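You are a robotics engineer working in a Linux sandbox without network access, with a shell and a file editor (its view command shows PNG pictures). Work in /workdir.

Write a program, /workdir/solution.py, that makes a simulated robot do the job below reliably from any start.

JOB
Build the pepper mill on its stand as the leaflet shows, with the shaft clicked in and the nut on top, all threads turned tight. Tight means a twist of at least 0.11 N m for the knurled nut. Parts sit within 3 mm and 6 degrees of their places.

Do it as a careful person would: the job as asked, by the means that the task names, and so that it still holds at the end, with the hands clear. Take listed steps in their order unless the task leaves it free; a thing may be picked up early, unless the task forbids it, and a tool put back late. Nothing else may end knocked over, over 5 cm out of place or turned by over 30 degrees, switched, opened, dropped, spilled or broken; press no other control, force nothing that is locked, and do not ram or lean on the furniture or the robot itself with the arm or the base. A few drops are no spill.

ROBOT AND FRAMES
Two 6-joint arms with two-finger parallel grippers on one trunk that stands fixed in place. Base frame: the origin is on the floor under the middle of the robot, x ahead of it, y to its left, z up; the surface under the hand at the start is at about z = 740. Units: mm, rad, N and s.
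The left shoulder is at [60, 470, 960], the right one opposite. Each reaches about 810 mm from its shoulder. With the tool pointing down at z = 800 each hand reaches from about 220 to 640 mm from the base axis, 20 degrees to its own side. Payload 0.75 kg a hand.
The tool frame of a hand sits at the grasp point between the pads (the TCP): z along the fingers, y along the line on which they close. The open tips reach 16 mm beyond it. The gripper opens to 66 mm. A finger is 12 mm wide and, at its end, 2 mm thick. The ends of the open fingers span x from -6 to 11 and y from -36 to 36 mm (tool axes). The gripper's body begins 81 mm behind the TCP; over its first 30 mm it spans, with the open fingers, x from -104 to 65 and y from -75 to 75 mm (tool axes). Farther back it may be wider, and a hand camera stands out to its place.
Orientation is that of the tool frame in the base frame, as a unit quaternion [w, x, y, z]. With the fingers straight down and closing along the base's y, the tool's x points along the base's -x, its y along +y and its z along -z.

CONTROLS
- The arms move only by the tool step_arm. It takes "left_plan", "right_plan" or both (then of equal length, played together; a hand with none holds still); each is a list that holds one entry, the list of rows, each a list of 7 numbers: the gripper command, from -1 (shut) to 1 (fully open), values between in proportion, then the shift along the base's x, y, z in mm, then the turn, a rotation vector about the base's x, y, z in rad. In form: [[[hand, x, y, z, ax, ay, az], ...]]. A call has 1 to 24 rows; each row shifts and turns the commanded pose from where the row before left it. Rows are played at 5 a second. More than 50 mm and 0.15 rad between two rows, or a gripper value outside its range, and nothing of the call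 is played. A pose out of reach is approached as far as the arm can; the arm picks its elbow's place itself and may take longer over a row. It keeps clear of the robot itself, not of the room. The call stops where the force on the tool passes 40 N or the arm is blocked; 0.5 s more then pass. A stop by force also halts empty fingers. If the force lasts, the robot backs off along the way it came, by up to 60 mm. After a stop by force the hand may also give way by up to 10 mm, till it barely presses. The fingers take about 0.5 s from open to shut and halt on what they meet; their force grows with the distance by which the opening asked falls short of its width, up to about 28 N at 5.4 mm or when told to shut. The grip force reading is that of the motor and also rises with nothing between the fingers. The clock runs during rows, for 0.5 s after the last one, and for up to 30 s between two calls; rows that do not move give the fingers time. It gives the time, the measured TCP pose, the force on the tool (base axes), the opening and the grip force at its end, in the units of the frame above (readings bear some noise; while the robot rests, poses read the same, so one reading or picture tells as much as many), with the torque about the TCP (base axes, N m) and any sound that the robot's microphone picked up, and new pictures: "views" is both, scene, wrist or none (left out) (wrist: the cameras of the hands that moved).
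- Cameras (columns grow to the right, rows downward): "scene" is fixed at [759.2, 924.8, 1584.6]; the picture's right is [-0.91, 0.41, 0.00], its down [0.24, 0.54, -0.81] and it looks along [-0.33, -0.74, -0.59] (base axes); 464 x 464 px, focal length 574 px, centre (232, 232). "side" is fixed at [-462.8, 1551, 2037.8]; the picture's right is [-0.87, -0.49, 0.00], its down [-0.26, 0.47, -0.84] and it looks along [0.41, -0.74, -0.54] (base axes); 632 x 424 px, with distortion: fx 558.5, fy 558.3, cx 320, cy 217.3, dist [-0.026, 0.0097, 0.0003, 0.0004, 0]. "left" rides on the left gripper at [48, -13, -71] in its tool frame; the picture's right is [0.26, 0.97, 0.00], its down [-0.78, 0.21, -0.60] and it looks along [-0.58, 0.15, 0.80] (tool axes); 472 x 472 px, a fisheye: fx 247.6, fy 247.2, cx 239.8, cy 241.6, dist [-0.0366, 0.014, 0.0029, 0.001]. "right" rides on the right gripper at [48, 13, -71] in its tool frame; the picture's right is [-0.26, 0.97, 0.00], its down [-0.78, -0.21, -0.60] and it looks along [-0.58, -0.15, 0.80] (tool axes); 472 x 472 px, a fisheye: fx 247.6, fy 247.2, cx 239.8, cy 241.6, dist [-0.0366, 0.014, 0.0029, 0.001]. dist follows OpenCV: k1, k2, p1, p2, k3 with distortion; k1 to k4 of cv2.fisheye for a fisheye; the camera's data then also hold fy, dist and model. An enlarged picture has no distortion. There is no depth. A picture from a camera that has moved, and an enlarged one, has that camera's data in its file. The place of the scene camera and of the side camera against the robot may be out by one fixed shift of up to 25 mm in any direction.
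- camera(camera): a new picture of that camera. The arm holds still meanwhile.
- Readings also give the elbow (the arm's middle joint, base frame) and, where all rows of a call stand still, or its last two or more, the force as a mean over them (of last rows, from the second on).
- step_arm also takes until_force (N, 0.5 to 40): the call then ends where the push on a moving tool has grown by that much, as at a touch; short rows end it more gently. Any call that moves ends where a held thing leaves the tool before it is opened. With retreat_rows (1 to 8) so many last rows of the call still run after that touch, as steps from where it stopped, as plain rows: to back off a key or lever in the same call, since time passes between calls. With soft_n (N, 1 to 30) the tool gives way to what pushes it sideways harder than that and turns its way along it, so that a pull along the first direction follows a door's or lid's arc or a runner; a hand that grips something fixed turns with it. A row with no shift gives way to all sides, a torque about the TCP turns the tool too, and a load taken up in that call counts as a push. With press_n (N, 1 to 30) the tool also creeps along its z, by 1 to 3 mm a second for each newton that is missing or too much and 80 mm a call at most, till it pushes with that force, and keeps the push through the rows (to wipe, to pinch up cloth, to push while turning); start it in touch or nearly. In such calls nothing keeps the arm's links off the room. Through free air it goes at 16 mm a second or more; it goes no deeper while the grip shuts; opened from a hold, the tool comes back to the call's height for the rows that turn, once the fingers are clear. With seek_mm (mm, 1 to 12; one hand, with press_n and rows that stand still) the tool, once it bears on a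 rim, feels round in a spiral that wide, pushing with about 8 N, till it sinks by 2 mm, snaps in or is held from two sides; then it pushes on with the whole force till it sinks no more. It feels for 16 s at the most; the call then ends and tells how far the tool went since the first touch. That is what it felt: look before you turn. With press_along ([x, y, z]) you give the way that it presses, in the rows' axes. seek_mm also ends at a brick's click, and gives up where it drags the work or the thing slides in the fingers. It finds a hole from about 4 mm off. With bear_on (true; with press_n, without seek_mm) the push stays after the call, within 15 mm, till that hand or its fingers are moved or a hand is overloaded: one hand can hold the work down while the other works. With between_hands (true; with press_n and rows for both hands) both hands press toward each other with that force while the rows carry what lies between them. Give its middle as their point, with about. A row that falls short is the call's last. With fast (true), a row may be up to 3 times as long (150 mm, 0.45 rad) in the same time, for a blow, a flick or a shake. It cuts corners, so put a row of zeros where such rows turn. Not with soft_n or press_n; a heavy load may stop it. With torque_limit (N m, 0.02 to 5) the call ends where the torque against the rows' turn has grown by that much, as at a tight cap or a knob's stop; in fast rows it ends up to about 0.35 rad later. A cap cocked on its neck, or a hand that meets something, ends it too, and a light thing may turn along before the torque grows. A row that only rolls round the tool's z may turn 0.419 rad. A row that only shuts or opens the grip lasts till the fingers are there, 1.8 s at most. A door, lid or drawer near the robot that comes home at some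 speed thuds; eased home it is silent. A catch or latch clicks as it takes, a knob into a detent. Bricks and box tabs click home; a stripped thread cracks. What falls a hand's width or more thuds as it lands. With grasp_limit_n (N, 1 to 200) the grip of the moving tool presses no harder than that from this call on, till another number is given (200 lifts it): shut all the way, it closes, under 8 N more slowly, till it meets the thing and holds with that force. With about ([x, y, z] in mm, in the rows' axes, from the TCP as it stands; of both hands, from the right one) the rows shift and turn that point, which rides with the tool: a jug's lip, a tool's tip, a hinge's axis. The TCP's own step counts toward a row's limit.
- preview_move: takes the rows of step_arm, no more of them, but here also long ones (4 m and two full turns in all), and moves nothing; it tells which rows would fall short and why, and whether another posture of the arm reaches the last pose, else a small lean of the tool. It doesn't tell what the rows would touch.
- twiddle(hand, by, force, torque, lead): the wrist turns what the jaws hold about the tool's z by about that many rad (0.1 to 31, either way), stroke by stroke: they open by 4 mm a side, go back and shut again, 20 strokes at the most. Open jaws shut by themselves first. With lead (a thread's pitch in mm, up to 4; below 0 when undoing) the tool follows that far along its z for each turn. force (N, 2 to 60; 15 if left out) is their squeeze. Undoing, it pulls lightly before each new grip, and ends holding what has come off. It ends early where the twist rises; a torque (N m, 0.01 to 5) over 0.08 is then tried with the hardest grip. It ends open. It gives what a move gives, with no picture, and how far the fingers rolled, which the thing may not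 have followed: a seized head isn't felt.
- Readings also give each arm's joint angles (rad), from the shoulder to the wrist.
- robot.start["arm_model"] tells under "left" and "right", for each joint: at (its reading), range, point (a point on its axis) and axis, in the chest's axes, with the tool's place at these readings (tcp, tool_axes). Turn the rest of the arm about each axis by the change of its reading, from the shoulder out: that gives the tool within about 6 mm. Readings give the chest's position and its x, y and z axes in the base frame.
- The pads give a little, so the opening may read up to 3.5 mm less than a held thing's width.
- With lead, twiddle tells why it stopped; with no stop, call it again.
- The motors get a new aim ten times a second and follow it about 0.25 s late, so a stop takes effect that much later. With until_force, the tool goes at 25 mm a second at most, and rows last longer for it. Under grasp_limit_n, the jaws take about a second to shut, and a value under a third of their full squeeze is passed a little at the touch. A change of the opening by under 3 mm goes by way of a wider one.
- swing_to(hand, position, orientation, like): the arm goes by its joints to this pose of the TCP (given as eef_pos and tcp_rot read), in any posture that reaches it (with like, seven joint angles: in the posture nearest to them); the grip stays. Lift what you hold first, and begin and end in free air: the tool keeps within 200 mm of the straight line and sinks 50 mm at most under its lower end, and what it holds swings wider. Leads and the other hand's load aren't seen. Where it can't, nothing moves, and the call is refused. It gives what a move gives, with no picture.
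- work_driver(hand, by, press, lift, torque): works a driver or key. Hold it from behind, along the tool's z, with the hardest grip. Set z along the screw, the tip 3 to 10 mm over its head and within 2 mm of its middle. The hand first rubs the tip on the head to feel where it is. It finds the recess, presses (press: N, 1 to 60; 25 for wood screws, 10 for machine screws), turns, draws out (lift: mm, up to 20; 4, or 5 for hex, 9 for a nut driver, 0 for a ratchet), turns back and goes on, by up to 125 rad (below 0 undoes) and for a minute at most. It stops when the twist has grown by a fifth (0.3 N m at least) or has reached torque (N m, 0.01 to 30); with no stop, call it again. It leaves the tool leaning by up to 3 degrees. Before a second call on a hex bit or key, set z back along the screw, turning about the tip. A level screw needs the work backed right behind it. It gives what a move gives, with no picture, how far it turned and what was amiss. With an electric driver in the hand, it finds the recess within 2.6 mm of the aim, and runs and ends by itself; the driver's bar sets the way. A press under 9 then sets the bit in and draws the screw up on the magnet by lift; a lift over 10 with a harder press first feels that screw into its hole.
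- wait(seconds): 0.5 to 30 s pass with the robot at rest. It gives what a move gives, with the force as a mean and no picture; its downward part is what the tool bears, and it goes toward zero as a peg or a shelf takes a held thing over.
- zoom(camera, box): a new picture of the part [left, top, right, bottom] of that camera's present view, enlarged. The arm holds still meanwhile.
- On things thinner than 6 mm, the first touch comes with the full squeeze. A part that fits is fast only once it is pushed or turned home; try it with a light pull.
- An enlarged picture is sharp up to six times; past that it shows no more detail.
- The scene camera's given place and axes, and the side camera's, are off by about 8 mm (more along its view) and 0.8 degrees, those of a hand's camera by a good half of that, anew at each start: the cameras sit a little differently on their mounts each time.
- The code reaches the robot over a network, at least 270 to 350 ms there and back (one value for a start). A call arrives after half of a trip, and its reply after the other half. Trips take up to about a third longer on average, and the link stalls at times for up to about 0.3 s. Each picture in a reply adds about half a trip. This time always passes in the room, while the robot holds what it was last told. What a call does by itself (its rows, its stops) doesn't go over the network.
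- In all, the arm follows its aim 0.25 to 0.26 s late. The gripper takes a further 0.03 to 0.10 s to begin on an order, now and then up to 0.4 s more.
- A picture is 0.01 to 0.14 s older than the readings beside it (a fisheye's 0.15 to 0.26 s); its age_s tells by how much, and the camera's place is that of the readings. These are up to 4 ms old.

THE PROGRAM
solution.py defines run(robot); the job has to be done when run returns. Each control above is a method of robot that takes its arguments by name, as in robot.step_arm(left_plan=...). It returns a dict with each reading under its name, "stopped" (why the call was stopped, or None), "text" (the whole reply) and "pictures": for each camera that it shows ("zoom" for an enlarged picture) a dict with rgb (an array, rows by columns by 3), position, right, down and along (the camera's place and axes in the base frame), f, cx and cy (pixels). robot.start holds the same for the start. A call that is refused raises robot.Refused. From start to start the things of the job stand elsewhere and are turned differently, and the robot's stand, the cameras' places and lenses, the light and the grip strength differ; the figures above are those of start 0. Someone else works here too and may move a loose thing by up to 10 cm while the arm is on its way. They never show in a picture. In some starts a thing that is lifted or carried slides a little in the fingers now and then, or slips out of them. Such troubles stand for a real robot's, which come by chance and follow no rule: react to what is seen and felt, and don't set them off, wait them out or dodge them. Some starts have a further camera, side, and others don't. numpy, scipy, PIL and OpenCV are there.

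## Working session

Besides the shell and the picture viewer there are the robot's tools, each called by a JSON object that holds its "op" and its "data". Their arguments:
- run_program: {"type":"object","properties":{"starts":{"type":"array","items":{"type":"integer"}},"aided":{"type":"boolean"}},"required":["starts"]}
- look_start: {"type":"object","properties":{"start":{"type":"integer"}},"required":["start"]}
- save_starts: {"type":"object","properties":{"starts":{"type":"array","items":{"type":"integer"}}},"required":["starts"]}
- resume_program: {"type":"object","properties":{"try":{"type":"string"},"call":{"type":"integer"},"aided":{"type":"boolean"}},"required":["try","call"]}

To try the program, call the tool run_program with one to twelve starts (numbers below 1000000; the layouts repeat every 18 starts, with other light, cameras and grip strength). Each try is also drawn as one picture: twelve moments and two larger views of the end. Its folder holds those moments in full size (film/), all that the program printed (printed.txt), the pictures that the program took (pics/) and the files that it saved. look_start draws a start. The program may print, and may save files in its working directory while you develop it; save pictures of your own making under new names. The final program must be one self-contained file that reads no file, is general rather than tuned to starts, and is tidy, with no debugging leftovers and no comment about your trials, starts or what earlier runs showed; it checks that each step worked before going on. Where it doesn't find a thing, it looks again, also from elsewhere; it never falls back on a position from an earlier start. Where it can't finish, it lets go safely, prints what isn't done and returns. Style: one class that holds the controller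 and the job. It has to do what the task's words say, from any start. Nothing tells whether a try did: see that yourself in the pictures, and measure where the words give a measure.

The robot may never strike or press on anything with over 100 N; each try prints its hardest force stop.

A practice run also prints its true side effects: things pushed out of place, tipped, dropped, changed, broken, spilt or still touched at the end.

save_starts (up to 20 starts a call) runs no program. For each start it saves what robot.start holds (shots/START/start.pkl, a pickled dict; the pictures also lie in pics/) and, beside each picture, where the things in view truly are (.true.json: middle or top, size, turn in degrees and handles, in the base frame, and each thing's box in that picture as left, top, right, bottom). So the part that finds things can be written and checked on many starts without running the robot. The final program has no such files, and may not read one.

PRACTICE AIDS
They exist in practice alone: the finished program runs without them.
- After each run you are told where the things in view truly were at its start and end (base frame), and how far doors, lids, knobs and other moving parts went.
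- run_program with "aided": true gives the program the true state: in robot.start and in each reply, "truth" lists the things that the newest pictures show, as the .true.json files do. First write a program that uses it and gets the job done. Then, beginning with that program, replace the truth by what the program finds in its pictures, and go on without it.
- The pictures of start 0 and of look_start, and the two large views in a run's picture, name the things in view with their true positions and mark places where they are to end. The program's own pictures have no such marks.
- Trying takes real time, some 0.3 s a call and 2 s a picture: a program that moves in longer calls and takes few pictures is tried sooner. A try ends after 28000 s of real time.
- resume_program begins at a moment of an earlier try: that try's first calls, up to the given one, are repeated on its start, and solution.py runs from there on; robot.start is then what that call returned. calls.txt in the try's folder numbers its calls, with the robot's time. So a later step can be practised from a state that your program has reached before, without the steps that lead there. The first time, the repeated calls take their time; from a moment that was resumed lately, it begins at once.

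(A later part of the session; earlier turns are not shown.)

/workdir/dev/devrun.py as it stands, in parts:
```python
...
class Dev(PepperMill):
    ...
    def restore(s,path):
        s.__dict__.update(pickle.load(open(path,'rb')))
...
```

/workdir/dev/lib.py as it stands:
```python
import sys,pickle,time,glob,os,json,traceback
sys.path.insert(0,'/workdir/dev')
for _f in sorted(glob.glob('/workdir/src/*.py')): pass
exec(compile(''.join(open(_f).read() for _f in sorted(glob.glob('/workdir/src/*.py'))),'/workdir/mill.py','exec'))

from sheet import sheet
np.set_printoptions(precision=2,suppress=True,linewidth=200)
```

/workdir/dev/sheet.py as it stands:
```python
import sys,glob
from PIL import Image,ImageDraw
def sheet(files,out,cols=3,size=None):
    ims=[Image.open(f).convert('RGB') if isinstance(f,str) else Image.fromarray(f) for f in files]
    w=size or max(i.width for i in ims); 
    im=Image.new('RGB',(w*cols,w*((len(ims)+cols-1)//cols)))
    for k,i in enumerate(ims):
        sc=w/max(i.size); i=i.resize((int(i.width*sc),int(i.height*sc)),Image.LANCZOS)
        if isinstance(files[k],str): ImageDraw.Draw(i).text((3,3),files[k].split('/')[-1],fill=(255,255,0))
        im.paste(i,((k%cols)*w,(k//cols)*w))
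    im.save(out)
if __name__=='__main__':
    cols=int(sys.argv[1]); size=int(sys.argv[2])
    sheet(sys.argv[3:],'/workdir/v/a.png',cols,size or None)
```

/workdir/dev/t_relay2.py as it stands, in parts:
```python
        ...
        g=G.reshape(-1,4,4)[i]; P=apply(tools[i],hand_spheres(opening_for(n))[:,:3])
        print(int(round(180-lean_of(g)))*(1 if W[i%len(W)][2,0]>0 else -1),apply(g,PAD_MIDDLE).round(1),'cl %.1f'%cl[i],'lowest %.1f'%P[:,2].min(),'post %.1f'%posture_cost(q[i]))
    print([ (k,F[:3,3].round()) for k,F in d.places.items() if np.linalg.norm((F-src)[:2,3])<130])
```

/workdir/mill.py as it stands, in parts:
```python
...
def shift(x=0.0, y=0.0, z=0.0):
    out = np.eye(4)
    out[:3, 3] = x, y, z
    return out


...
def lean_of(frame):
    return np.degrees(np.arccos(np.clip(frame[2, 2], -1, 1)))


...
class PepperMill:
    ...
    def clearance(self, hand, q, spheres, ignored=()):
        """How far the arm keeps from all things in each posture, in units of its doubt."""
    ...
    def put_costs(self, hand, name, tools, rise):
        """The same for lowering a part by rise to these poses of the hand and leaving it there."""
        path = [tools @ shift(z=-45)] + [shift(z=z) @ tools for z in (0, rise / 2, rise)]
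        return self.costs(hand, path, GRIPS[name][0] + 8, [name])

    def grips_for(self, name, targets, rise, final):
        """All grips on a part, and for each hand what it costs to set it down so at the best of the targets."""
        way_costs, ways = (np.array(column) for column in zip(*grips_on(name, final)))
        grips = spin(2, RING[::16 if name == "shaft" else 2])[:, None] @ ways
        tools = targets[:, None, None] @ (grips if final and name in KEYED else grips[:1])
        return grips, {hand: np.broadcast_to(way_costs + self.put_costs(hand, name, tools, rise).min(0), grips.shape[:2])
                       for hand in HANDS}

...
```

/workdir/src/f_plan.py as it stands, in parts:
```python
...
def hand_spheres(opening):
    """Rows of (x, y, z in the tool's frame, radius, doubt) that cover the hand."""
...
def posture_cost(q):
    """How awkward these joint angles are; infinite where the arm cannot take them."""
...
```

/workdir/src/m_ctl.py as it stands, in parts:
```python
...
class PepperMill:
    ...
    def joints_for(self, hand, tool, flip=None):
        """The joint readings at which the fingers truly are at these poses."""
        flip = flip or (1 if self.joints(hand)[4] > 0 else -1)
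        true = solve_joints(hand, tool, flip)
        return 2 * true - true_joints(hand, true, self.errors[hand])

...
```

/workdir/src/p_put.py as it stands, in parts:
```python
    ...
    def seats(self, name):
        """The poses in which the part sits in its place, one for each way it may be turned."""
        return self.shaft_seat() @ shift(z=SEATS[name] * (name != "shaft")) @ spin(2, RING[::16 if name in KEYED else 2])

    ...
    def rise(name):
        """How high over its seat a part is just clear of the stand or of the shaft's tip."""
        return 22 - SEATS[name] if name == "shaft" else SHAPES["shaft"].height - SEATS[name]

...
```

```bash
cd /workdir; cat src/d_parts.py src/f_plan.py
```

```text
# ------------------------------------------------------------------ the parts

TABLE = 740.0
BOARD = 10.0
STAND = 22.0
SOCKET = [16.7, 5, 20.8, 5, 20.8, 0]
ROD = 5.2


def spigot(z):
    return [20.3, z, 20.3, z + 4, 19.3, z + 5, 16.7, z + 5]


SHAPES = {
    "stand": solid([0, 0, 89, 0, 89, 22, 0, 22], [square(15.2, 22), square(138.5, 22, 108.5)], (0, 1, 2), True),
    "shaft": solid([0, 0, 7, 0, 7, 10, 26, 10, 26, 14, 9, 14, 6.5, 28, 2.6, 28, 2.6, 205, 2.5, 205, 2.5, 219,
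                    1.6, 220, 0, 220],
                   [[(x, y, z), (x, y, z + 35)] for x, y, _ in square(ROD, 0)[:4] for z in range(30, 205, 35)]
                   + [square(ROD, 205)], (1, 6, 7, 8)),
    "ring": solid([9.5, 0.9, 12, 0, 13.5, 0, 16, 0.9, 16, 13.1, 13.5, 14, 12, 14, 9.5, 13.1]),
    "spring": solid([4.5, 0.5, 5.9, 0.5, 5.9, 20.3, 4.5, 20.3]),
    "foot": solid([16.7, 0, 27.8, 0, 28.2, 4, 28.2, 25, 27.4, 32, 25.7, 35, 23.7, 36] + spigot(36)),
    "band": solid(SOCKET + [26, 0, 27.3, 2.5, 27.8, 7, 27.3, 11, 25.8, 13.6] + spigot(14)),
    "waist": solid(SOCKET + [26.6, 0, 23.4, 10, 22.3, 22.5, 23.1, 35, 25.7, 45] + spigot(45)),
    "window": solid(SOCKET + [26.8, 0, 26.8, 24, 20.3, 24, 20.3, 29, 16.7, 29], clear=True),
    "shoulder": solid(SOCKET + [26.7, 0, 27.7, 5, 28.1, 10, 27.5, 18, 25.4, 26, 23.2, 29, 21.3, 30, 17.7, 30,
                                16.7, 29]),
    "bush": solid([4.1, 0, 15.6, 0, 15.6, 8, 19.5, 8, 19.5, 15.3, 18, 16, 4.1, 16]),
    "plate": solid([2.8, 0, 13, 0, 13, 3, 7, 3, 7, 11.6, 5.5, 12, 2.8, 12], [square(5.7, 12), square(5.7, 0)], (6,)),
    "head": solid([4, 5, 14, 5, 14, 0, 20, 0, 24.3, 4.5, 26.9, 12, 27.9, 19, 27.2, 27.5, 24.6, 34, 20.4, 40,
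                   14, 44.3, 9, 46, 4, 46]),
    "nut": solid([2.7, 1.2, 3.8, 0, 7, 0, 7, 3.8, 10.8, 3.8, 10.8, 12.8, 10, 13.2, 9, 16.2, 4.6, 17.6, 0, 18,
                  0, 12, 2.7, 12]),
}
# The order of the leaflet, and how high each part sits on the shaft (the shaft: on the stand).
SEATS = {"shaft": 12, "ring": 14, "spring": 28, "foot": 14, "band": 50, "waist": 64, "window": 109,
         "shoulder": 133, "bush": 155, "plate": 171, "head": 163, "nut": 209}
# The parts that fit the shaft closely, and how far over their base the bore begins.
BORES = {"spring": 0, "bush": 0, "plate": 0, "head": 12}
TIP = solid([0, 185, 2.6, 185, 2.6, 205, 2.5, 205, 2.5, 219, 1.6, 220, 0, 220],
            [[(x, y, 185), (x, y, 205)] for x, y, _ in square(ROD, 0)[:4]] + [square(ROD, 205)], (0, 1, 2))
HOLE = solid([0, 0, 11, 0, 11, 22, 0, 22], [square(15.2, 22)], (0, 1, 2), True)
# The window's upper half: through the lower one, the edges of the waist show.
WINDOW_TOP = solid([16.7, 10, 26.8, 10, 26.8, 24, 20.3, 24, 20.3, 29, 16.7, 29], plain=(0,), clear=True)
COIL_PITCH = 2.95
# The turns of a lying spring seem so much higher than they are.
COIL_RISE = 4.0
THREAD_PITCH = 0.8
# How high over its seat the nut rests on the start of the thread.
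THREAD_START = 4.5
# The shaft as it blocks the view.
SCREEN = solid([0, 8, 27, 8, 27, 16, 10, 16, 5.5, 32, 5.5, 222, 0, 222])
BOARD_EDGES = solid([0, 0, 175, 0, 175, BOARD, 0, BOARD], [square(300, BOARD, 180)], (0, 1, 2), True)
BLOCK_EDGES = solid([0, 0, 40, 0, 40, 12, 0, 12], [square(56, 12), square(15.2, 12)], (0, 1, 2), True)
# What stands on the works board: place, half width and height.
BOARD_FITTINGS = ((103, 43, 28, 12), (104, -42, 2, 12), (-94, -48, 3, 12))

# Brightness, redness and blueness of each part against the table, and how widely they vary.
COLOURS = {
    "stand": (-0.27, -0.19, 0.25, 1), "shaft": (-0.05, -0.15, 0.18, 2), "ring": (0.22, -0.135, 0.16, 1),
    "spring": (-0.2, -0.1, 0.14, 1.2), "foot": (-0.52, 0.06, 0.03, 1.2), "band": (0.27, -0.04, -0.04, 1),
    "waist": (-0.55, 0.38, -0.2, 1.2), "window": (0.33, -0.07, 0.115, 1), "shoulder": (-0.45, 0.19, 0.28, 1.3),
    "bush": (-0.7, -0.155, 0.2, 1), "plate": (-0.15, 0.09, -0.72, 1.2), "head": (-0.2, 0.38, -0.2, 1),
    "nut": (0.0, -0.14, 0.18, 1.2)}
# The edge score of a good match, from afar and from near by.
GOOD_SCORES = {
    "stand": (0.5, 0.38), "shaft": (0.38, 0.38), "ring": (0.49, 0.38), "spring": (0.36, 0.25), "foot": (0.33, 0.34),
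    "band": (0.36, 0.33), "waist": (0.34, 0.31), "window": (0.19, 0.22), "shoulder": (0.36, 0.3), "bush": (0.5, 0.33),
    "plate": (0.4, 0.33), "head": (0.39, 0.29), "nut": (0.39, 0.25)}

# The least match from near by for which a part counts as found.
LEAST_MATCH = {"stand": 0.55, "shaft": 0.55, "nut": 0.35, "window": 0.22}
# The tilts at which some parts rest on two of their rims.
RIM_TILTS = {"plate": [124], "nut": [45], "bush": [64]}

SEARCH_ORDER = ("ring", "bush", "plate", "shoulder", "head", "waist", "band", "foot", "stand", "shaft", "window",
                "nut", "spring")
# The score of a sighting that was measured from near by.
MEASURED = 2.0


# ------------------------------------------------------------------ grips and clearance

PAD_MIDDLE = np.array([2.5, 0.0, 6.0])
# Width where the pads take each part, the height of that place, and how far the tips may reach past it.
GRIPS = {"shaft": (ROD, 0, 0), "ring": (32, 9, 7), "spring": (12, 13, 11), "foot": (56.4, 22, 13),
         "band": (55.6, 7, 5), "waist": (48, 22, 14), "window": (53.6, 16, 12), "shoulder": (56.2, 10, 8),
         "bush": (39, 14, 5), "plate": (13.8, 9, 5), "head": (56, 18, 12), "nut": (21.8, 9, 7)}
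LEANS = (0, 12, 24, 34, 40, 42, 44, 46, 54, 62, 70, 80, 90, 100, 112, 124, 136, 146, 158, 170)
KEYED = ("shaft", "plate")
HOVER = 70.0
# Turning the nut: the turn of one row, the opening, the tips' height over its base, and that of a hand clear of it.
NUT_STEP, NUT_OPENING, NUT_BITE, NUT_HOVER = np.radians(7.5), 35.0, 4.0, 26.0


def opening_for(name):
    return {"shaft": 24.0, "spring": 23.0}.get(name, min(2 * SHAPES[name].radius + 16, MAX_OPENING))


def backed_off(tools, distance, tall):
    """The hand on its way to a grip: above it, or behind it where something tall stands there."""
    way = -UP if tall else unit(tools[..., 2, :3] * [1, 0, 1])
    out = tools.copy()
    out[..., :3, 3] += distance * (tools[..., :3, :3] @ way[..., None])[..., 0]
    return out


def hand_spheres(opening):
    """Rows of (x, y, z in the tool's frame, radius, doubt) that cover the hand."""
    share = np.array([0, 0.05, 0.11, 0.19, 0.3, 0.45, 0.6, 0.8, 1])[:, None, None]
    finger = FINGER[:4] * (1 - share) + FINGER[4:] * share + [0, opening / 2 + 1, 0]
    finger = np.vstack([finger.reshape(-1, 3), (finger[:, 1] + finger[:, 3]) / 2])
    rail = [(x, y, -95, 16) for x in (-12, 14) for y in np.linspace(-60, 60, 5)]
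    lens = [(x, y, z, 0) for x, z in ((54, -66), (65, -81), (50, -96)) for y in np.linspace(-28, 28, 9)]
    housing = [(x, y, z, 0) for x, z in ((-104, -96), (-111, -117), (-84, -102), (-65, -109), (-72, -140))
               for y in (-22, 0, 22)]
    wrist = [(0, 0, z, 42) for z in (-135, -165, -200)]
    return np.array([(x, side * y, z, 0, 1.5 - z / 33) for x, y, z in finger for side in (1, -1)]
                    + [(*sphere, 3.0) for sphere in rail + lens + housing + wrist])


def part_spheres(name, frame):
    """The same for a part at this pose in the tool's frame."""
    shape = SHAPES[name]
    r, z = shape.outline.T
    rims = revolved(r[r > 0.8 * shape.radius, None], z[r > 0.8 * shape.radius, None], RING[::8]).reshape(-1, 3)
    points = apply(frame, np.vstack([rims, revolved(0, np.linspace(0, shape.height, 12), 0)]))
    return np.hstack([points, np.tile([3.0, 2.0], (len(points), 1))])


def part_obstacles(name, frame):
    shape = SHAPES[name]
    if name == "stand":
        return [box(frame, 70, 55, 2, shape.height)]
    if name == "shaft":
        return [box(frame, 0, 0, 3.7, shape.height), box(frame, 0, 0, 11, 30), box(frame @ shift(z=10), 0, 0, 28, 4)]
    r, z = shape.outline.T
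    return [box(frame, 0, 0, shape.radius + 2, z[r > 0.85 * shape.radius].max()),
            box(frame, 0, 0, 0.8 * shape.radius, shape.height)]


def from_body(points):
    """How far points lie from the robot's own deck, its mast and the feet of its arms."""
    x, y, z = np.moveaxis(points, -1, 0)
    deck = np.hypot(np.maximum(x - 184, 0), np.maximum(z - 848, 0))
    feet = np.hypot(np.maximum(np.hypot(x - 60, np.abs(y) - 470) - 120, 0), np.maximum(z - 990, 0))
    return np.minimum(np.minimum(deck, feet), np.hypot(x + 50, y) - 100)


def grips_on(name, final):
    """The ways to hold a part, before turning about its axis: (cost, the tool's pose in the part's frame).

    For the final move the shaft is best held low and steeply, so that it can be pressed home.
    """
    _, height, bite = GRIPS[name]
    ways = []
    for lean in sorted({sign * lean for lean in LEANS for sign in (1, -1)}):
        along, across = np.cos(np.radians(lean)), max(abs(np.sin(np.radians(lean))), 0.01)
        # Rows of: cost, a height on the part's axis, and how far the tips reach past that point.
        if name == "shaft":
            places = [((z / 30 + (abs(lean) - 42) / 16) * (1 + 2 * final) + 0.5 * (10.5 - depth), z, depth)
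                      for z in range(47, 104 if final else 132, 14) for depth in (10.5, 6)[:2 - final]
                      if 42 <= abs(lean) <= (80 if final else 100)]
        else:
            to_tip = min(10.5 / max(abs(along), 0.01), 9.5 / across)
            places = [(6 * (1 - share), height + (to_tip - share * bite) * np.clip(1.5 * along, -1, 1), 10.5)
                      for share in (1, 0.8, 0.6)]
            depth = (SHAPES[name].radius - 1.4 - 7.5 * abs(along)) / across
            if across > 0.6 and depth < 10.5:
                other = (height + 4, depth) if name == "spring" else (height, depth - 2.5)
                places += [(6 - depth / 2, height, depth), (7 - depth / 2, *other)]
        for cost, z, depth in places:
            ways.append((cost + (6 if final else 2) * (lean < 0),
                         shift(z=z) @ hand_turn(0, lean) @ shift(-PAD_MIDDLE[0], 0, depth - FINGER[0, 2])))
    return ways


def nut_grip(lean):
    """The tool's pose on the nut for turning it, leant by so many degrees."""
    return shift(z=NUT_BITE) @ hand_turn(0, lean) @ shift(4 * np.clip(lean / 35, -1, 1) - 3.6, 0, -16.3)


def posture_cost(q):
    """How awkward these joint angles are; infinite where the arm cannot take them."""
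    with np.errstate(invalid="ignore"):
        room = np.minimum(q - JOINT_LOW, JOINT_HIGH - q)
        cost = (np.exp((0.3 - room) / 0.1).sum(-1) * 0.3 + 3 * np.exp((0.55 - q[..., 2]) / 0.15)
                + 3 * np.exp((0.3 - np.abs(q[..., 4])) / 0.12) + 0.25 * q[..., 3] ** 2)
        return np.where(within_range(q) & (q[..., 2] > 0.42) & (np.abs(q[..., 4]) > 0.2), cost, np.inf)
```

```bash
cd /workdir; cat dev/lg; cat dev/full.py; cat dev/devrun.py; ls dev runs | head -120
```

```text
#!/bin/bash
# lg run [pattern] : compact log
cut -c1-${W:-190} runs/$1/log.txt | sed -E 's/ +/ /g; s/\[ /[/g; s/ \]/]/g' | grep -E "${2:-.}"
import sys; sys.path.insert(0,'/workdir/dev')
from devrun import *
def run(robot):
    d=Dev(robot); d.guarded(d.build)
from lib import *
import traceback
cv2.setNumThreads(1)
LIMIT=[4800]
def light(v): return {k:x for k,x in v.items() if isinstance(k,str) and k not in('slopes','maps','free')}
class Dev(PepperMill):
    def __init__(s,robot,ck=None):
        s.nview=0; s.truth={t['name']:t for t in robot.start.get('truth',[])}; s.out=open('log.txt','w',buffering=1); s.vf=open('views.pkl','wb'); s.t0=time.time(); s.n=0
        if ck: s.robot=robot; s.reading=robot.start; s.restore(ck)
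        else: super().__init__(robot)
    def say(s,*a): print('[%d %.0fs]'%(s.n,s.reading['time_s']),*a,file=s.out)
    def call(s,control,**kw):
        if time.time()-s.t0>LIMIT[0]: s.say('TIME UP'); raise KeyboardInterrupt
        try: r=super().call(control,**kw); s.n+=1
        except RuntimeError as e: s.n+=1; s.say('REFUSED',control,e,np.round(kw.get('position',0)),np.round(kw.get('like',0),2),s.joints('left'),s.joints('right')); raise
        for t in r.get('truth',[]) or []: s.truth[t['name']]=t
        if r.get('stopped'): s.say('STOPPED',control,r['stopped'])
        if 'left_eef_pos' in r:
            extra=[l for l in r['text'].split('\n') if not l.startswith(('left_','right_','time_s','chest','left joints','right joints'))]
            if extra: s.say(control,extra)
        return r
    def store(s,v,**kw):
        pickle.dump(dict(light(v),truth=dict(s.truth),n=s.n,**kw),s.vf); s.vf.flush(); s.nview+=1; return s.nview-1
    def look_down(s,*a):
        v=super().look_down(*a); s.store(v); return v
    def calibrate(s):
        V=super().calibrate()
        for v in V: s.store(v)
        return V
    def seen(s,tag,name,frame,views,score,extra):
        ids=[s.store(v,fit=[(name,frame)],tag=tag) for v in views]
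        if np.ndim(extra): extra=(extra*[1,1,1,57.3,57.3,57.3]).round(1)
        else: extra='%.2f'%extra
        s.say(tag,s.err(name,frame) if isinstance(name,str) else '','score %.2f'%score,extra,views[0]['hand'],'v',ids)
    def dump(s):
        import resource
        s.say('real %.0f cpu %.0f mem %.0f'%(time.time()-s.t0,time.process_time(),resource.getrusage(resource.RUSAGE_SELF).ru_maxrss/1024))
    def state(s):
        return {k:v for k,v in s.__dict__.items() if k not in('robot','out','vf','nview','t0','reading')}
    def checkpoint(s,name):
        pickle.dump(s.state(),open(name+'.ck','wb')); s.say('CHECKPOINT',name,'real %.0f cpu %.0f'%(time.time()-s.t0,time.process_time()))
        if name=='ready': s.say([(n,round(g.score,2),(np.linalg.norm((apply(g.frame,[0,0,SHAPES[n].height/2])-s.T(TN[n]))[:2]).round() if TN[n] in s.truth else '')) for n,g in share_out(s.sightings).items()])
        if name==getattr(s,'stop_at',None): raise KeyboardInterrupt
    def restore(s,path):
        s.__dict__.update(pickle.load(open(path,'rb')))
    def T(s,name): return np.array(s.truth[name]['centre'])
    def where(s,h,tag='',goal=None):
        t=s.tool(h); r=s.reading
        s.say(tag,h,t[:3,3].round(1),'' if goal is None else (gap(goal,t)*[1,1,1,57.3,57.3,57.3]).round(1),'F',r[h+'_force'],'M',r[h+'_torque'],'o',r[h+'_opening'],r[h+'_grip_force'])
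    def report(s,tag,seat):
        n=s.held.name; h=s.held.hand; t=s.truth.get(TN[n]); tr=''
        if t: tr='true %s tilt %s yaw %s'%(np.array(t['centre'])-[0,0,SHAPES[n].height/2]-(np.array(s.truth['mill stand']['centre'])+[0,0,1+(0 if n=='shaft' else SEATS[n])]),t['tilt'],t['yaw'])
        s.say(tag,n,(gap(seat,s.held_pose())*[1,1,1,57.3,57.3,57.3]).round(1),'F',s.reading[h+'_force'],'o',s.reading[h+'_opening'],tr)
    def err(s,n,F=None):
        F=s.places[n] if F is None else F; t=s.truth.get(TN[n])
        if not t: return '%s at %s lean %.1f'%(n,F[:3,3].round(1),lean_of(F))
        return '%s e%s lean %.1f/%s'%(n,(apply(F,[0,0,SHAPES[n].height/2])-t['centre']).round(1),lean_of(F),t['tilt'])+(' yaw %.1f'%np.degrees(wrap(yaw_of(F)-np.radians(t['yaw']),np.pi/2)) if n in('shaft','plate','stand') and t['tilt']<45 else '')
    def guarded(s,f):
        try: f()
        except KeyboardInterrupt: pass
        except Exception: s.say(traceback.format_exc())
        finally: s.dump()
TN={'stand':'mill stand','shaft':'mill shaft','ring':'grinding ring','spring':'mill spring','foot':'mill foot','band':'mill band','waist':'mill waist','window':'mill window','shoulder':'mill shoulder','bush':'guide bush','plate':'drive plate','head':'mill head','nut':'knurled nut'}
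def loadviews(run):
    V=[]
    with open(f'/workdir/runs/{run}/views.pkl','rb') as f:
        try:
            while 1: V.append(pickle.load(f))
        except (EOFError,pickle.UnpicklingError): return V
def nut_state(s,h):
    t=s.truth.get('knurled nut'); m=s.truth.get('mill shaft'); r=s.reading
    if not t or not m: return 'o %s F %s'%(r[h+'_opening'],r[h+'_force'])
    return 'nut z %s tilt %s yaw %s shaft %s %s %s tip-nut %s o %s %s'%(t['centre'][2]-m['centre'][2]-108,t['tilt'],t['yaw'],m['centre'],m['tilt'],m['yaw'],(apply(s.tool(h),[3.6,0,16.3])-t['centre']).round(1),r[h+'_opening'],r[h+'_grip_force'])
Dev.nut_state=nut_state
dev:
__pycache__
ba.py
base.py
crop.py
devrun.py
ed.py
fing.py
fits.py
fric.py
full.py
insp.pkl
kfit.py
kin.py
lay.py
lg
lib.py
mk
mk_insp.py
mkck.py
nutx.py
ortho.py
ov.py
ov2.py
prof.py
prof2.py
prof3.py
seq.py
sheet.py
show.py
sp_029_start41.pkl
sp_029_start42.pkl
sp_029_start43.pkl
sp_029_start47.pkl
sp_029_start49.pkl
st_insp.py
st_tag.py
t_absent.py
t_b.py
t_body.py
t_cal.py
t_cal2.py
t_coil.py
t_coil2.py
t_conf.py
t_conf2.py
t_dbg.py
t_feat.py
t_feat2.py
t_fing.py
t_fing2.py
t_fing3.py
t_fing4.py
t_hand.py
t_id.py
t_loc.py
t_map.py
t_map2.py
t_meas.py
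t_meas2.py
t_mem.py
t_n3.py
t_nut.py
t_nut2.py
t_one.py
t_plan.py
t_plan2.py
t_reach.py
t_relay.py
t_relay2.py
t_seat.py
t_spots.py
t_spr.py
t_spr2.py
t_spr3.py
t_spr4.py
t_spr5.py
t_survey.py
t_tip.py
t_wood.py
tour.py

runs:
002_start13
003_start9
004_start9
005_start5
005_start9
006_start9
008_start0
008_start1
008_start11
008_start13
008_start14
008_start16
008_start2
008_start4
008_start5
008_start7
008_start8
008_start9
009_start9
010_start9
011_start9
012_start9
013_start0
013_start1
013_start11
013_start16
013_start5
013_start7
013_start8
013_start9
014_start1
014_start11
014_start16
014_start7
014_start8
014_start9
015_start0
```

```bash
cd /workdir; for r in 44 55; do echo == $r; grep -n -B8 -A8 "cannot be set" runs/029_start$r/printed.txt | cut -c1-200 | head -70; done
```

```text
== 44
== 55
```

```bash
cd /workdir; for r in 44 55; do echo == $r; W=200 dev/lg 029_start$r | grep -B9 -A9 "cannot be set" | head -64; done
```

```text
== 44
[581 953s] in hand nut e[4.4 -0.5 -0.6] lean 89.9/90 score 0.31 [0. 0. -0. 0.1 0.2 -0.1] right v [143]
[583 957s] set down nut [1.2 0.8 -0.4 0.3 -0.4 0.1] F [-9.5, -6.8, 8.0] o 20.5 true [119. 65. -219.] tilt 90 yaw -1.0
[595 977s] inspect nut e[4.9 1. -0.4] lean 89.8/90 score 0.56 0.25 left v [144, 145]
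[595 977s] plan nut 18.29942740025757 left [-8.38 -8.38 14.52] lean 54 True
[601 988s] grasp nut e[4.8 3. -0.5] lean 89.9/90 score 0.22 [-0.1 2. -0.1 -0.1 0. 0.] left v [146]
[607 996s] at grip left [482. -48.1 763.4] [0.5 -0.6 1.1 -0.1 0. 0.] F [15.2, -14.6, -6.4] M [0.01, -0.1, 0.05] o 38.0 0.1
[608 998s] shut left [481.9 -47.6 763.2] [0.3 -0.2 0.9 0.2 -0.2 -0.1] F [9.1, -7.8, -0.2] M [-0.11, -0.04, 0.02] o 20.5 24.3
[610 1000s] in hand nut e[4.3 2.2 -0.2] lean 88.5/89 score 0.25 [0.7 0.6 -0.2 -0.1 0.3 -0.1] left v [147]
[610 1000s] CHECKPOINT held_nut real 2096 cpu 177
[610 1000s] TROUBLE the nut cannot be set down in this grip
[623 1023s] inspect nut e[4.1 1.2 -0.1] lean 89.7/90 score 0.47 0.22 left v [148, 149]
[623 1023s] plan nut 17.991062266866887 left [-7.77 -7.77 16.78] lean 44 True
[628 1032s] grasp nut e[5.1 2.7 -0.2] lean 89.7/90 score 0.23 [1.1 1.4 -0.1 -0. 0. 0.] left v [150]
[634 1041s] at grip left [478. -46.8 761.5] [-0.4 -0.2 -0.3 0.1 -0.1 0.] F [1.6, -0.8, -2.7] M [0.04, 0.12, -0.21] o 37.7 0.1
[635 1042s] shut left [477.7 -48. 763.] [-0.7 -1.4 1.3 -0.3 -0. -0.2] F [2.6, 0.0, 0.2] M [0.05, 0.06, -0.09] o 20.5 23.9
[637 1044s] in hand nut e[4.6 3.1 0.2] lean 90.5/90 score 0.27 [-0.4 0.4 -0.5 0.2 -0.9 0.2] left v [151]
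[637 1044s] CHECKPOINT held_nut real 2150 cpu 181
[637 1044s] TROUBLE the nut cannot be set down in this grip
[638 1044s] REFUSED swing_to swing_to was refused: it found no way there; nothing moved [427. 91. 820.] [0.54 1.01 0. 0.95 0.76 1.56 0.98] [0.72 1.01 1.03 0.98 0.7 -1.49] [-0.04 -0.39 1.83 -
[640 1051s] in hand nut e[2.6 2.3 -0.6] lean 0.7/1 score 0.27 [-0.4 0.1 0.5 0.3 0. 0.3] left v [152]
[642 1060s] step_arm ['left hand out of reach, approached as far as the arm can: row 10 (row 10: joint 4 at its end (1 is at the shoulder); short by 5.0 mm and 0.035 rad)']
[644 1063s] step_arm ['left hand out of reach, approached as far as the arm can: row 2 (row 2: joint 4 at its end (1 is at the shoulder); short by 2.0 mm and 0.087 rad)']
[649 1086s] set down nut [33.8 30.8 2.4 -19.1 10. -41.5] F [-7.1, 6.7, 3.8] o 20.5 true [83. 240. -209.] tilt 22 yaw -153.0
[650 1087s] step_arm ["left hand out of reach, approached as far as the arm can: row 1 (row 1: the arm can't take that pose from this posture; short by 10.0 mm and 0.122 rad)"]
[659 1102s] inspect nut e[-29.3 -33.6 -15.2] lean 122.4/0 score -0.39 0.04 left v [153, 154]
[663 1108s] nearby nut [(array([439., 122.]), np.float64(0.94))]
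[667 1116s] inspect nut e[3.1 2.5 -0.5] lean 0.3/0 score 0.92 0.24 left v [157, 158]
== 55
[156 261s] seat ring e[-2.6 -0. -2.7] lean 0.5/0 score 0.34 [-0.6 0.6 -0. 0.1 0.3 -0.] right v [50, 51]
[156 261s] CHECKPOINT put_ring real 836 cpu 114
[162 271s] inspect spring e[-2.4 -0.2 -4.8] lean 0.3/0 score 0.80 0.23 right v [52, 53]
[162 271s] plan spring 5.731153825991209 right [-5.97 -0. 20.46] lean 44 True
[166 277s] grasp spring e[-3.1 0.6 -4.7] lean 0.5/0 score 0.26 [-0.6 0.8 0. -0.2 0.1 0.] right v [54]
[169 282s] at grip right [264.3 -177.6 756.7] [0.5 0.3 0.1 -0. -0.1 0.1] F [-6.0, -4.6, 5.2] M [-0.03, 0.23, 0.19] o 22.8 0.1
[170 284s] shut right [264.7 -177.2 755.6] [0.8 0.7 -1. -0.1 0. -0.1] F [-7.2, -4.4, 5.8] M [-0.03, -0.08, 0.03] o 11.4 24.1
[172 286s] in hand spring e[-2.6 1.1 -3.2] lean 1.3/0 score 0.27 [1. 0.5 -1.8 -0.1 1. -0.1] right v [55]
[172 286s] CHECKPOINT held_spring real 868 cpu 117
[172 286s] TROUBLE the spring cannot be set down in this grip
[178 296s] in hand spring e[-3.1 -1.6 -4.] lean 0.6/1 score 0.30 [-0.1 0.1 -0.3 0. -0.1 0.] right v [56]
[181 302s] set down spring [0.6 0.4 1. 0.2 -0.4 -0.] F [-5.7, -10.7, 7.9] o 11.4 true [58. 136. -39.15] tilt 1 yaw 23.0
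[189 315s] inspect spring e[-3.5 0. -6.2] lean 0.3/0 score 1.03 0.27 right v [57, 58]
[189 315s] plan spring 5.560707610902648 right [2.28 5.51 20.46] lean 44 True
[193 322s] grasp spring e[-3.3 -0.7 -5.2] lean 0.1/0 score 0.32 [0.1 -0.8 0.9 -0.2 0.1 0.] right v [59]
[196 327s] at grip right [427.8 -7.2 755.8] [0. 0.9 -0.3 0. -0.1 0.] F [-6.5, -12.7, 5.3] M [0.16, 0.01, 0.25] o 22.8 0.1
[197 328s] shut right [428.4 -7.2 756.4] [0.7 0.9 0.3 0.1 -0.3 -0.1] F [-3.3, -6.3, 3.6] M [-0.03, 0.07, -0.08] o 11.4 24.6
[199 330s] in hand spring e[-2.8 -1.3 -3.6] lean 0.4/0 score 0.29 [1.8 0.5 -0.6 0. 0.8 0.] right v [60]
[199 330s] CHECKPOINT held_spring real 930 cpu 119
```

```bash
cd /workdir; cat dev/lib.py; ls runs/029_start44/*.ck; W=200 dev/lg 029_start44 | grep -A14 "put_head" | head -20;  W=200 dev/lg 029_start44 | grep -A22 "667 1116" | cut -c1-170
```

```text
import sys,pickle,time,glob,os,json,traceback
sys.path.insert(0,'/workdir/dev')
for _f in sorted(glob.glob('/workdir/src/*.py')): pass
exec(compile(''.join(open(_f).read() for _f in sorted(glob.glob('/workdir/src/*.py'))),'/workdir/mill.py','exec'))

from sheet import sheet
np.set_printoptions(precision=2,suppress=True,linewidth=200)
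runs/029_start44/held_band.ck
runs/029_start44/held_bush.ck
runs/029_start44/held_foot.ck
runs/029_start44/held_head.ck
runs/029_start44/held_nut.ck
runs/029_start44/held_plate.ck
runs/029_start44/held_ring.ck
runs/029_start44/held_shaft.ck
runs/029_start44/held_shoulder.ck
runs/029_start44/held_spring.ck
runs/029_start44/held_waist.ck
runs/029_start44/held_window.ck
runs/029_start44/put_band.ck
runs/029_start44/put_bush.ck
runs/029_start44/put_foot.ck
runs/029_start44/put_head.ck
runs/029_start44/put_nut.ck
runs/029_start44/put_plate.ck
runs/029_start44/put_ring.ck
runs/029_start44/put_shaft.ck
runs/029_start44/put_shoulder.ck
runs/029_start44/put_spring.ck
runs/029_start44/put_waist.ck
runs/029_start44/put_window.ck
runs/029_start44/ready.ck
runs/029_start44/screwed0.ck
[558 909s] CHECKPOINT put_head real 1969 cpu 164
[565 921s] inspect nut e[3.3 -1. 0.4] lean 179.9/180 score 1.01 0.26 right v [139, 140]
[565 921s] plan nut inf left [3.5 -0. -0.14] lean 170 False
[565 921s] relay 11.517532726857233 right [-6.83 -2.83 -2.26] lean 136 [[0. 1. 0.]
 [482. -65. 751.2]]
[569 935s] grasp nut e[3.1 -3.1 -1.8] lean 179.8/180 score 0.39 [-0.1 -2.1 -2.2 0.1 -0. -0.] right v [141]
[574 942s] at grip right [544.1 -338.3 757.5] [0. -0.1 -1. 0. 0.1 -0.1] F [8.5, -0.9, -6.4] M [0.1, 0.13, 0.18] o 37.7 0.1
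[575 944s] shut right [544.3 -338.4 757.9] [0.2 -0.2 -0.6 -0. 0.1 0.] F [6.0, -0.2, 1.0] M [0.05, -0.02, -0.02] o 20.5 23.7
[577 946s] in hand nut e[3.3 -1.2 -2.2] lean 179.6/179 score 0.26 [0.3 0.8 0.9 -0. -0.2 -0.] right v [142]
[581 953s] in hand nut e[4.4 -0.5 -0.6] lean 89.9/90 score 0.31 [0. 0. -0. 0.1 0.2 -0.1] right v [143]
[583 957s] set down nut [1.2 0.8 -0.4 0.3 -0.4 0.1] F [-9.5, -6.8, 8.0] o 20.5 true [119. 65. -219.] tilt 90 yaw -1.0
[595 977s] inspect nut e[4.9 1. -0.4] lean 89.8/90 score 0.56 0.25 left v [144, 145]
[595 977s] plan nut 18.29942740025757 left [-8.38 -8.38 14.52] lean 54 True
[601 988s] grasp nut e[4.8 3. -0.5] lean 89.9/90 score 0.22 [-0.1 2. -0.1 -0.1 0. 0.] left v [146]
[607 996s] at grip left [482. -48.1 763.4] [0.5 -0.6 1.1 -0.1 0. 0.] F [15.2, -14.6, -6.4] M [0.01, -0.1, 0.05] o 38.0 0.1
[667 1116s] inspect nut e[3.1 2.5 -0.5] lean 0.3/0 score 0.92 0.24 left v [157, 158]
[667 1116s] plan nut 3.973072537375905 left [-5.87 -0. 18.92] lean 42 True
[671 1125s] grasp nut e[4.9 1.8 -1.4] lean 0.2/0 score 0.23 [1.8 -0.7 -0.9 -0.1 0.1 -0.] left v [159]
[674 1130s] at grip left [439.3 117.4 767.4] [-0.1 0.6 -0.1 0.3 0.1 -0.1] F [-4.8, 6.8, 3.2] M [0.18, -0.08, 0.13] o 37.7 0.1
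[675 1132s] shut left [439.6 117.2 767.6] [0.2 0.4 0.1 -0. -0.1 0.3] F [-1.2, 0.4, 2.4] M [0.21, 0.0, 0.2] o 20.8 23.9
[677 1133s] in hand nut e[4.4 1.3 -1.] lean 0.4/0 score 0.25 [0.7 0.7 -0.1 -0.1 -0.6 -0.1] left v [160]
[677 1133s] CHECKPOINT held_nut real 2291 cpu 190
[682 1140s] sight score 0.22 [-0.3 0.2 1.7 -0. -0. 0.1] left v [161, 162]
[683 1140s] in hand nut e[2.7 0.5 -1.1] lean 0.9/1 score 0.24 [-1.3 0. 0.3 -0.3 0.8 -0.3] left v [163]
[690 1150s] above nut [-0. -0.3 13.6 -0. 0.1 -0.] F [3.6, -6.8, 1.9] o 20.5 true [0. 0. 16.] tilt 0 yaw 147.0
[691 1152s] step_arm ['heard: pop']
[691 1152s] lower 4 nut [0.3 -0.3 1.8 -0.1 -0.3 0.2] F [2.7, -7.2, 6.5] o 20.5 true [0. 0. 4.] tilt 0 yaw 148.0
[699 1163s] seat nut e[3.5 0.5 0.5] lean 2.1/0 score 0.27 [0.7 -0.5 -1.3 -0.9 -1.9 0.] left v [164, 165]
[699 1163s] CHECKPOINT put_nut real 2358 cpu 191
[699 1163s] stroke plan right 41 0.0
[710 1186s] nut nut e[6.3 -0.4 0.1] lean 0.2/0 score 0.18 [3.1 -1.3 2.8 -0. -0.1 -0.] right v [166, 167, 168]
[710 1186s] head head e[5.6 -0. 1.] lean 0.2/0 score 0.14 [3.5 -0.8 -1.3 0. -0.1 -0.] right v [169, 170, 171]
[728 1225s] nut grip right [362. -123.3 984.6] [-0.1 -0.6 -0.8 -0. 0. -0.] F [3.9, 3.5, 3.8] M [-0.05, 0.04, 0.02] o 35.6 0.1
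[739 1246s] stroke 0.0 [-0.03 0.01 0. 0.01 0.02 -0.01 0. 0.02 0.01 -0.03] strain 0.00 nut z 4.0 tilt 0 yaw -151.0 shaft [359.0, -121.0, 862.0] 0 19.0 tip-nut [5.6 -0.9 -6
[743 1259s] nut grip right [362.1 -122.5 985.] [0.1 0.2 0.2 -0. 0. -0.1] F [-0.3, 0.7, 3.3] M [-0.02, 0.04, -0.05] o 34.8 0.0
[754 1280s] stroke 0.8 [-0.01 0.04 0. 0.06 0. -0.02 -0.03 0.06 -0.06 -0.01] strain 0.00 nut z 3.0 tilt 0 yaw -88.0 shaft [359.0, -121.0, 862.0] 0 19.0 tip-nut [5.5 0.9 -6
[758 1293s] nut grip right [361.7 -123. 983.4] [-0.3 -0.3 -0.6 -0.1 0.1 0.3] F [11.4, 13.2, 2.1] M [-0.14, 0.16, -0.03] o 35.6 0.1
[769 1314s] stroke 1.7 [0. 0.01 -0.03 0.01 -0.04 0.06 0. 0.01 0.01 -0.01] strain 0.00 nut z 2.0 tilt 0 yaw -24.0 shaft [359.0, -121.0, 862.0] 0 19.0 tip-nut [5.4 -0.3 -5.
[773 1326s] nut grip right [361.2 -123. 983.8] [-0.8 -0.3 0.4 -0. 0. 0.2] F [9.5, 12.2, 2.2] M [-0.14, 0.18, -0.02] o 34.6 0.1
```

```bash
cd /workdir; cat dev/t_relay.py | head -40; cat > dev/t_marg.py <<'E'
from devrun import *
class O(Dev):
    def __init__(s,ck): s.restore(ck); s.reading={}
    def say(s,*a): print(*a)
d=O('/workdir/runs/029_start44/put_head.ck')
print(d.built, d.places.keys())
onward=d.grips_for('nut',d.seats('nut'),d.rise('nut')+10,True)
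grips,costs=onward
for h in HANDS:
    for k in range(grips.shape[1]):
        g=grips[0,k]
        if np.isfinite(costs[h][0,k]) and abs(180-lean_of(g)-54)<11: print(h,k,g[:3,3],round(180-lean_of(g)),g[2,0]>0,'%.1f'%costs[h][0,k])
E
python3 dev/t_marg.py
```

```text
from devrun import *
# offline planning test from old checkpoints
class R: pass
for st in sys.argv[1:]:
    S=pickle.load(open(f'runs/013_start{st}/ready.ck','rb')); d=PepperMill.__new__(PepperMill); d.__dict__.update(S); d.table_level=TABLE; d.built=[]; d.held=None; d.tried=[]
    T=S['truth']
    for n in d.places:
        if n not in('shaft','stand'): d.places[n]=shift(*middle_of(SHAPES[n],d.places[n])[:2],T[TN[n]]['centre'][2]-SHAPES[n].height/2+(4 if 5<T[TN[n]]['tilt']<100 else 0))@(shift(z=SHAPES[n].height)@spin(0,np.pi) if T[TN[n]]['tilt']>150 else np.eye(4))
    if T['mill spring']['tilt']>80: V=[v for v in pickle.load(open('runs/014_start11/log.pkl','rb'))['views'] if 'fit' in v and v['fit'][0]=='spring']; F=d.places['spring']=measure('spring',V[0]['fit'][1],V); print(F.round(2)[:3]); d.table_level=TABLE+2.5*at_rest(SHAPES['spring'],F)
    for n in SEATS:
        t=time.process_time(); on=d.grips_for(n,d.seats(n),d.rise(n)+10,True); t1=time.process_time(); p=d.plan_pick(n,d.places[n],*on); t2=time.process_time()
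        o='%s %s %.1f %s lean %.0f %s'%(st,n,p.cost,p.hand,180-lean_of(p.grip),apply(p.grip,PAD_MIDDLE).round(1))
        if not np.isfinite(p.cost):
            try:
                p,tg=d.plan_relay(n,d.places[n],on); o+=' RELAY %.1f %s lean %.0f -> %s then %.1f (%d spots) %.0fs'%(p.cost,p.hand,180-lean_of(p.grip),tg[0][:3,2:].T.round(1).tolist(),d.plan_pick(n,tg[0],*on).cost,len(d.free_spots(n,d.places[n])),time.process_time()-t2)
            except RuntimeError as e: o+=' '+str(e)
        if 'RELAY' in o or 'no grip' in o or p.cost>9 or (st,n)==('11','spring'): print(o,flush=True)
        d.places[n]=d.seats(n)[0]; d.built.append(n)
['shaft', 'ring', 'spring', 'foot', 'band', 'waist', 'window', 'shoulder', 'bush', 'plate', 'head'] dict_keys(['shaft', 'ring', 'spring', 'foot', 'band', 'waist', 'window', 'shoulder', 'bush', 'plate', 'stand', 'nut', 'head'])
left 45 [ 4.12 -0.   17.66] 62 False 13.3
left 46 [ 4.12 -0.   18.64] 62 False 11.8
left 49 [ 3.38 -0.   18.73] 54 False 12.8
left 50 [ 3.38 -0.   19.97] 54 False 10.3
left 51 [ 3.38 -0.   21.2 ] 54 False 10.5
left 53 [ 8.91 -0.   18.56] 54 False 18.1
left 54 [ 2.58 -0.   21.17] 46 False 8.7
left 55 [ 2.58 -0.   22.57] 46 False 9.0
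left 56 [ 2.58 -0.   23.97] 46 False 9.8
left 58 [ 7.74 -0.   19.95] 46 False 15.0
left 59 [ 2.37 -0.   21.73] 44 False 8.3
left 60 [ 2.37 -0.   23.13] 44 False 8.9
left 61 [ 2.37 -0.   24.53] 44 False 9.7
left 63 [ 7.4  -0.   20.26] 44 False 14.5
left 105 [-5.97 -0.   18.26] 44 True 2.2
left 106 [-5.97 -0.   19.66] 44 True 2.8
left 107 [-5.97 -0.   21.06] 44 True 3.7
left 109 [-10.99  -0.    16.78] 44 True 7.8
left 110 [-6.05 -0.   17.58] 46 True 2.4
left 111 [-6.05 -0.   18.98] 46 True 2.9
left 112 [-6.05 -0.   20.38] 46 True 3.8
left 114 [-11.21  -0.    16.35] 46 True 8.0
left 115 [-6.32 -0.   14.69] 54 True 4.9
left 116 [-6.32 -0.   15.92] 54 True 3.9
left 117 [-6.32 -0.   17.15] 54 True 4.3
left 119 [-11.85  -0.    14.52] 54 True 9.4
left 120 [-6.47 -0.   12.26] 62 True 11.6
left 121 [-6.47 -0.   13.24] 62 True 5.7
left 122 [-6.47 -0.   14.23] 62 True 5.3
left 124 [-12.07  -0.    12.59] 62 True 11.1
right 45 [ 4.12 -0.   17.66] 62 False 13.0
right 46 [ 4.12 -0.   18.64] 62 False 11.6
right 49 [ 3.38 -0.   18.73] 54 False 12.6
right 50 [ 3.38 -0.   19.97] 54 False 10.2
right 51 [ 3.38 -0.   21.2 ] 54 False 10.4
right 53 [ 8.91 -0.   18.56] 54 False 17.8
right 54 [ 2.58 -0.   21.17] 46 False 8.6
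right 55 [ 2.58 -0.   22.57] 46 False 8.9
right 56 [ 2.58 -0.   23.97] 46 False 9.7
right 58 [ 7.74 -0.   19.95] 46 False 14.9
right 59 [ 2.37 -0.   21.73] 44 False 8.2
right 60 [ 2.37 -0.   23.13] 44 False 8.8
right 61 [ 2.37 -0.   24.53] 44 False 9.6
right 63 [ 7.4  -0.   20.26] 44 False 14.4
right 105 [-5.97 -0.   18.26] 44 True 2.0
right 106 [-5.97 -0.   19.66] 44 True 2.7
right 107 [-5.97 -0.   21.06] 44 True 3.6
right 109 [-10.99  -0.    16.78] 44 True 7.6
right 110 [-6.05 -0.   17.58] 46 True 2.3
right 111 [-6.05 -0.   18.98] 46 True 2.8
right 112 [-6.05 -0.   20.38] 46 True 3.7
right 114 [-11.21  -0.    16.35] 46 True 7.9
right 115 [-6.32 -0.   14.69] 54 True 4.7
right 116 [-6.32 -0.   15.92] 54 True 3.8
right 117 [-6.32 -0.   17.15] 54 True 4.2
right 119 [-11.85  -0.    14.52] 54 True 9.2
right 120 [-6.47 -0.   12.26] 62 True 11.2
right 121 [-6.47 -0.   13.24] 62 True 5.4
right 122 [-6.47 -0.   14.23] 62 True 5.1
right 124 [-12.07  -0.    12.59] 62 True 10.8
```

```bash
cd /workdir; cat > dev/t_marg.py <<'E'
from devrun import *
class O(Dev):
    def __init__(s,ck): s.restore(ck); s.reading={}
    def say(s,*a): print(*a)
d=O('/workdir/runs/029_start44/put_head.ck')
grips,costs=d.grips_for('nut',d.seats('nut'),d.rise('nut')+10,True)
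print(FINGER)
for k in (105,116,119):
  g=grips[0,k]
  for dz in (0,-1,-2):
    tools=d.seats('nut')@shift(z=dz)@g
    q=d.joints_for('left',tools,1); c=posture_cost(q); b=c.argmin()
    print(k,dz,'post %.1f'%c[b],'room',d.clearance('left',q[b:b+1],hand_spheres(29.8),['nut']), d.put_costs('left','nut',tools,21).min())
E
python3 dev/t_marg.py; grep -n "FINGER" src/*.py | head
```

```text
[[ -4.5   0.   16.5]
 [ -4.5   3.5  16.5]
 [ 10.    0.   16.5]
 [ 10.    3.5  16.5]
 [-20.    0.  -62. ]
 [-20.   26.  -62. ]
 [ 29.    0.  -62. ]
 [ 29.   26.  -62. ]]
105 0 post 0.3 room [3.24] 2.1793175336097463
105 -1 post 0.3 room [2.24] 3.0022512201725706
105 -2 post 0.3 room [1.24] 5.110342436216603
116 0 post 0.3 room [2.56] 2.715963005597477
116 -1 post 0.3 room [1.56] 4.225937362014166
116 -2 post 0.3 room [0.56] 10.6934729873721
119 0 post 0.3 room [1.15] 5.516094459838072
119 -1 post 0.3 room [0.15] inf
119 -2 post 0.3 room [-0.85] inf
src/c_shape.py:8:FINGER = np.array([(x, y, z) for z, *xs, thick in ((16.5, -4.5, 10, 3.5), (-62, -20, 29, 26))
src/c_shape.py:10:FINGER_PLANES = np.unique(ConvexHull([(-2.3, 0, 16.3), (9.6, 0, 16.3), (-2.3, 1.8, 16.3), (9.6, 1.8, 16.3),
src/c_shape.py:85:        normals = FINGER_PLANES[:, :3] * [1, side, 1]
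src/c_shape.py:86:        levels = FINGER_PLANES[:, 3] - FINGER_PLANES[:, 1] * (view["opening"] / 2 + 0.5 + 0.8 * side)
src/f_plan.py:30:    finger = FINGER[:4] * (1 - share) + FINGER[4:] * share + [0, opening / 2 + 1, 0]
src/f_plan.py:93:                         shift(z=z) @ hand_turn(0, lean) @ shift(-PAD_MIDDLE[0], 0, depth - FINGER[0, 2])))
```

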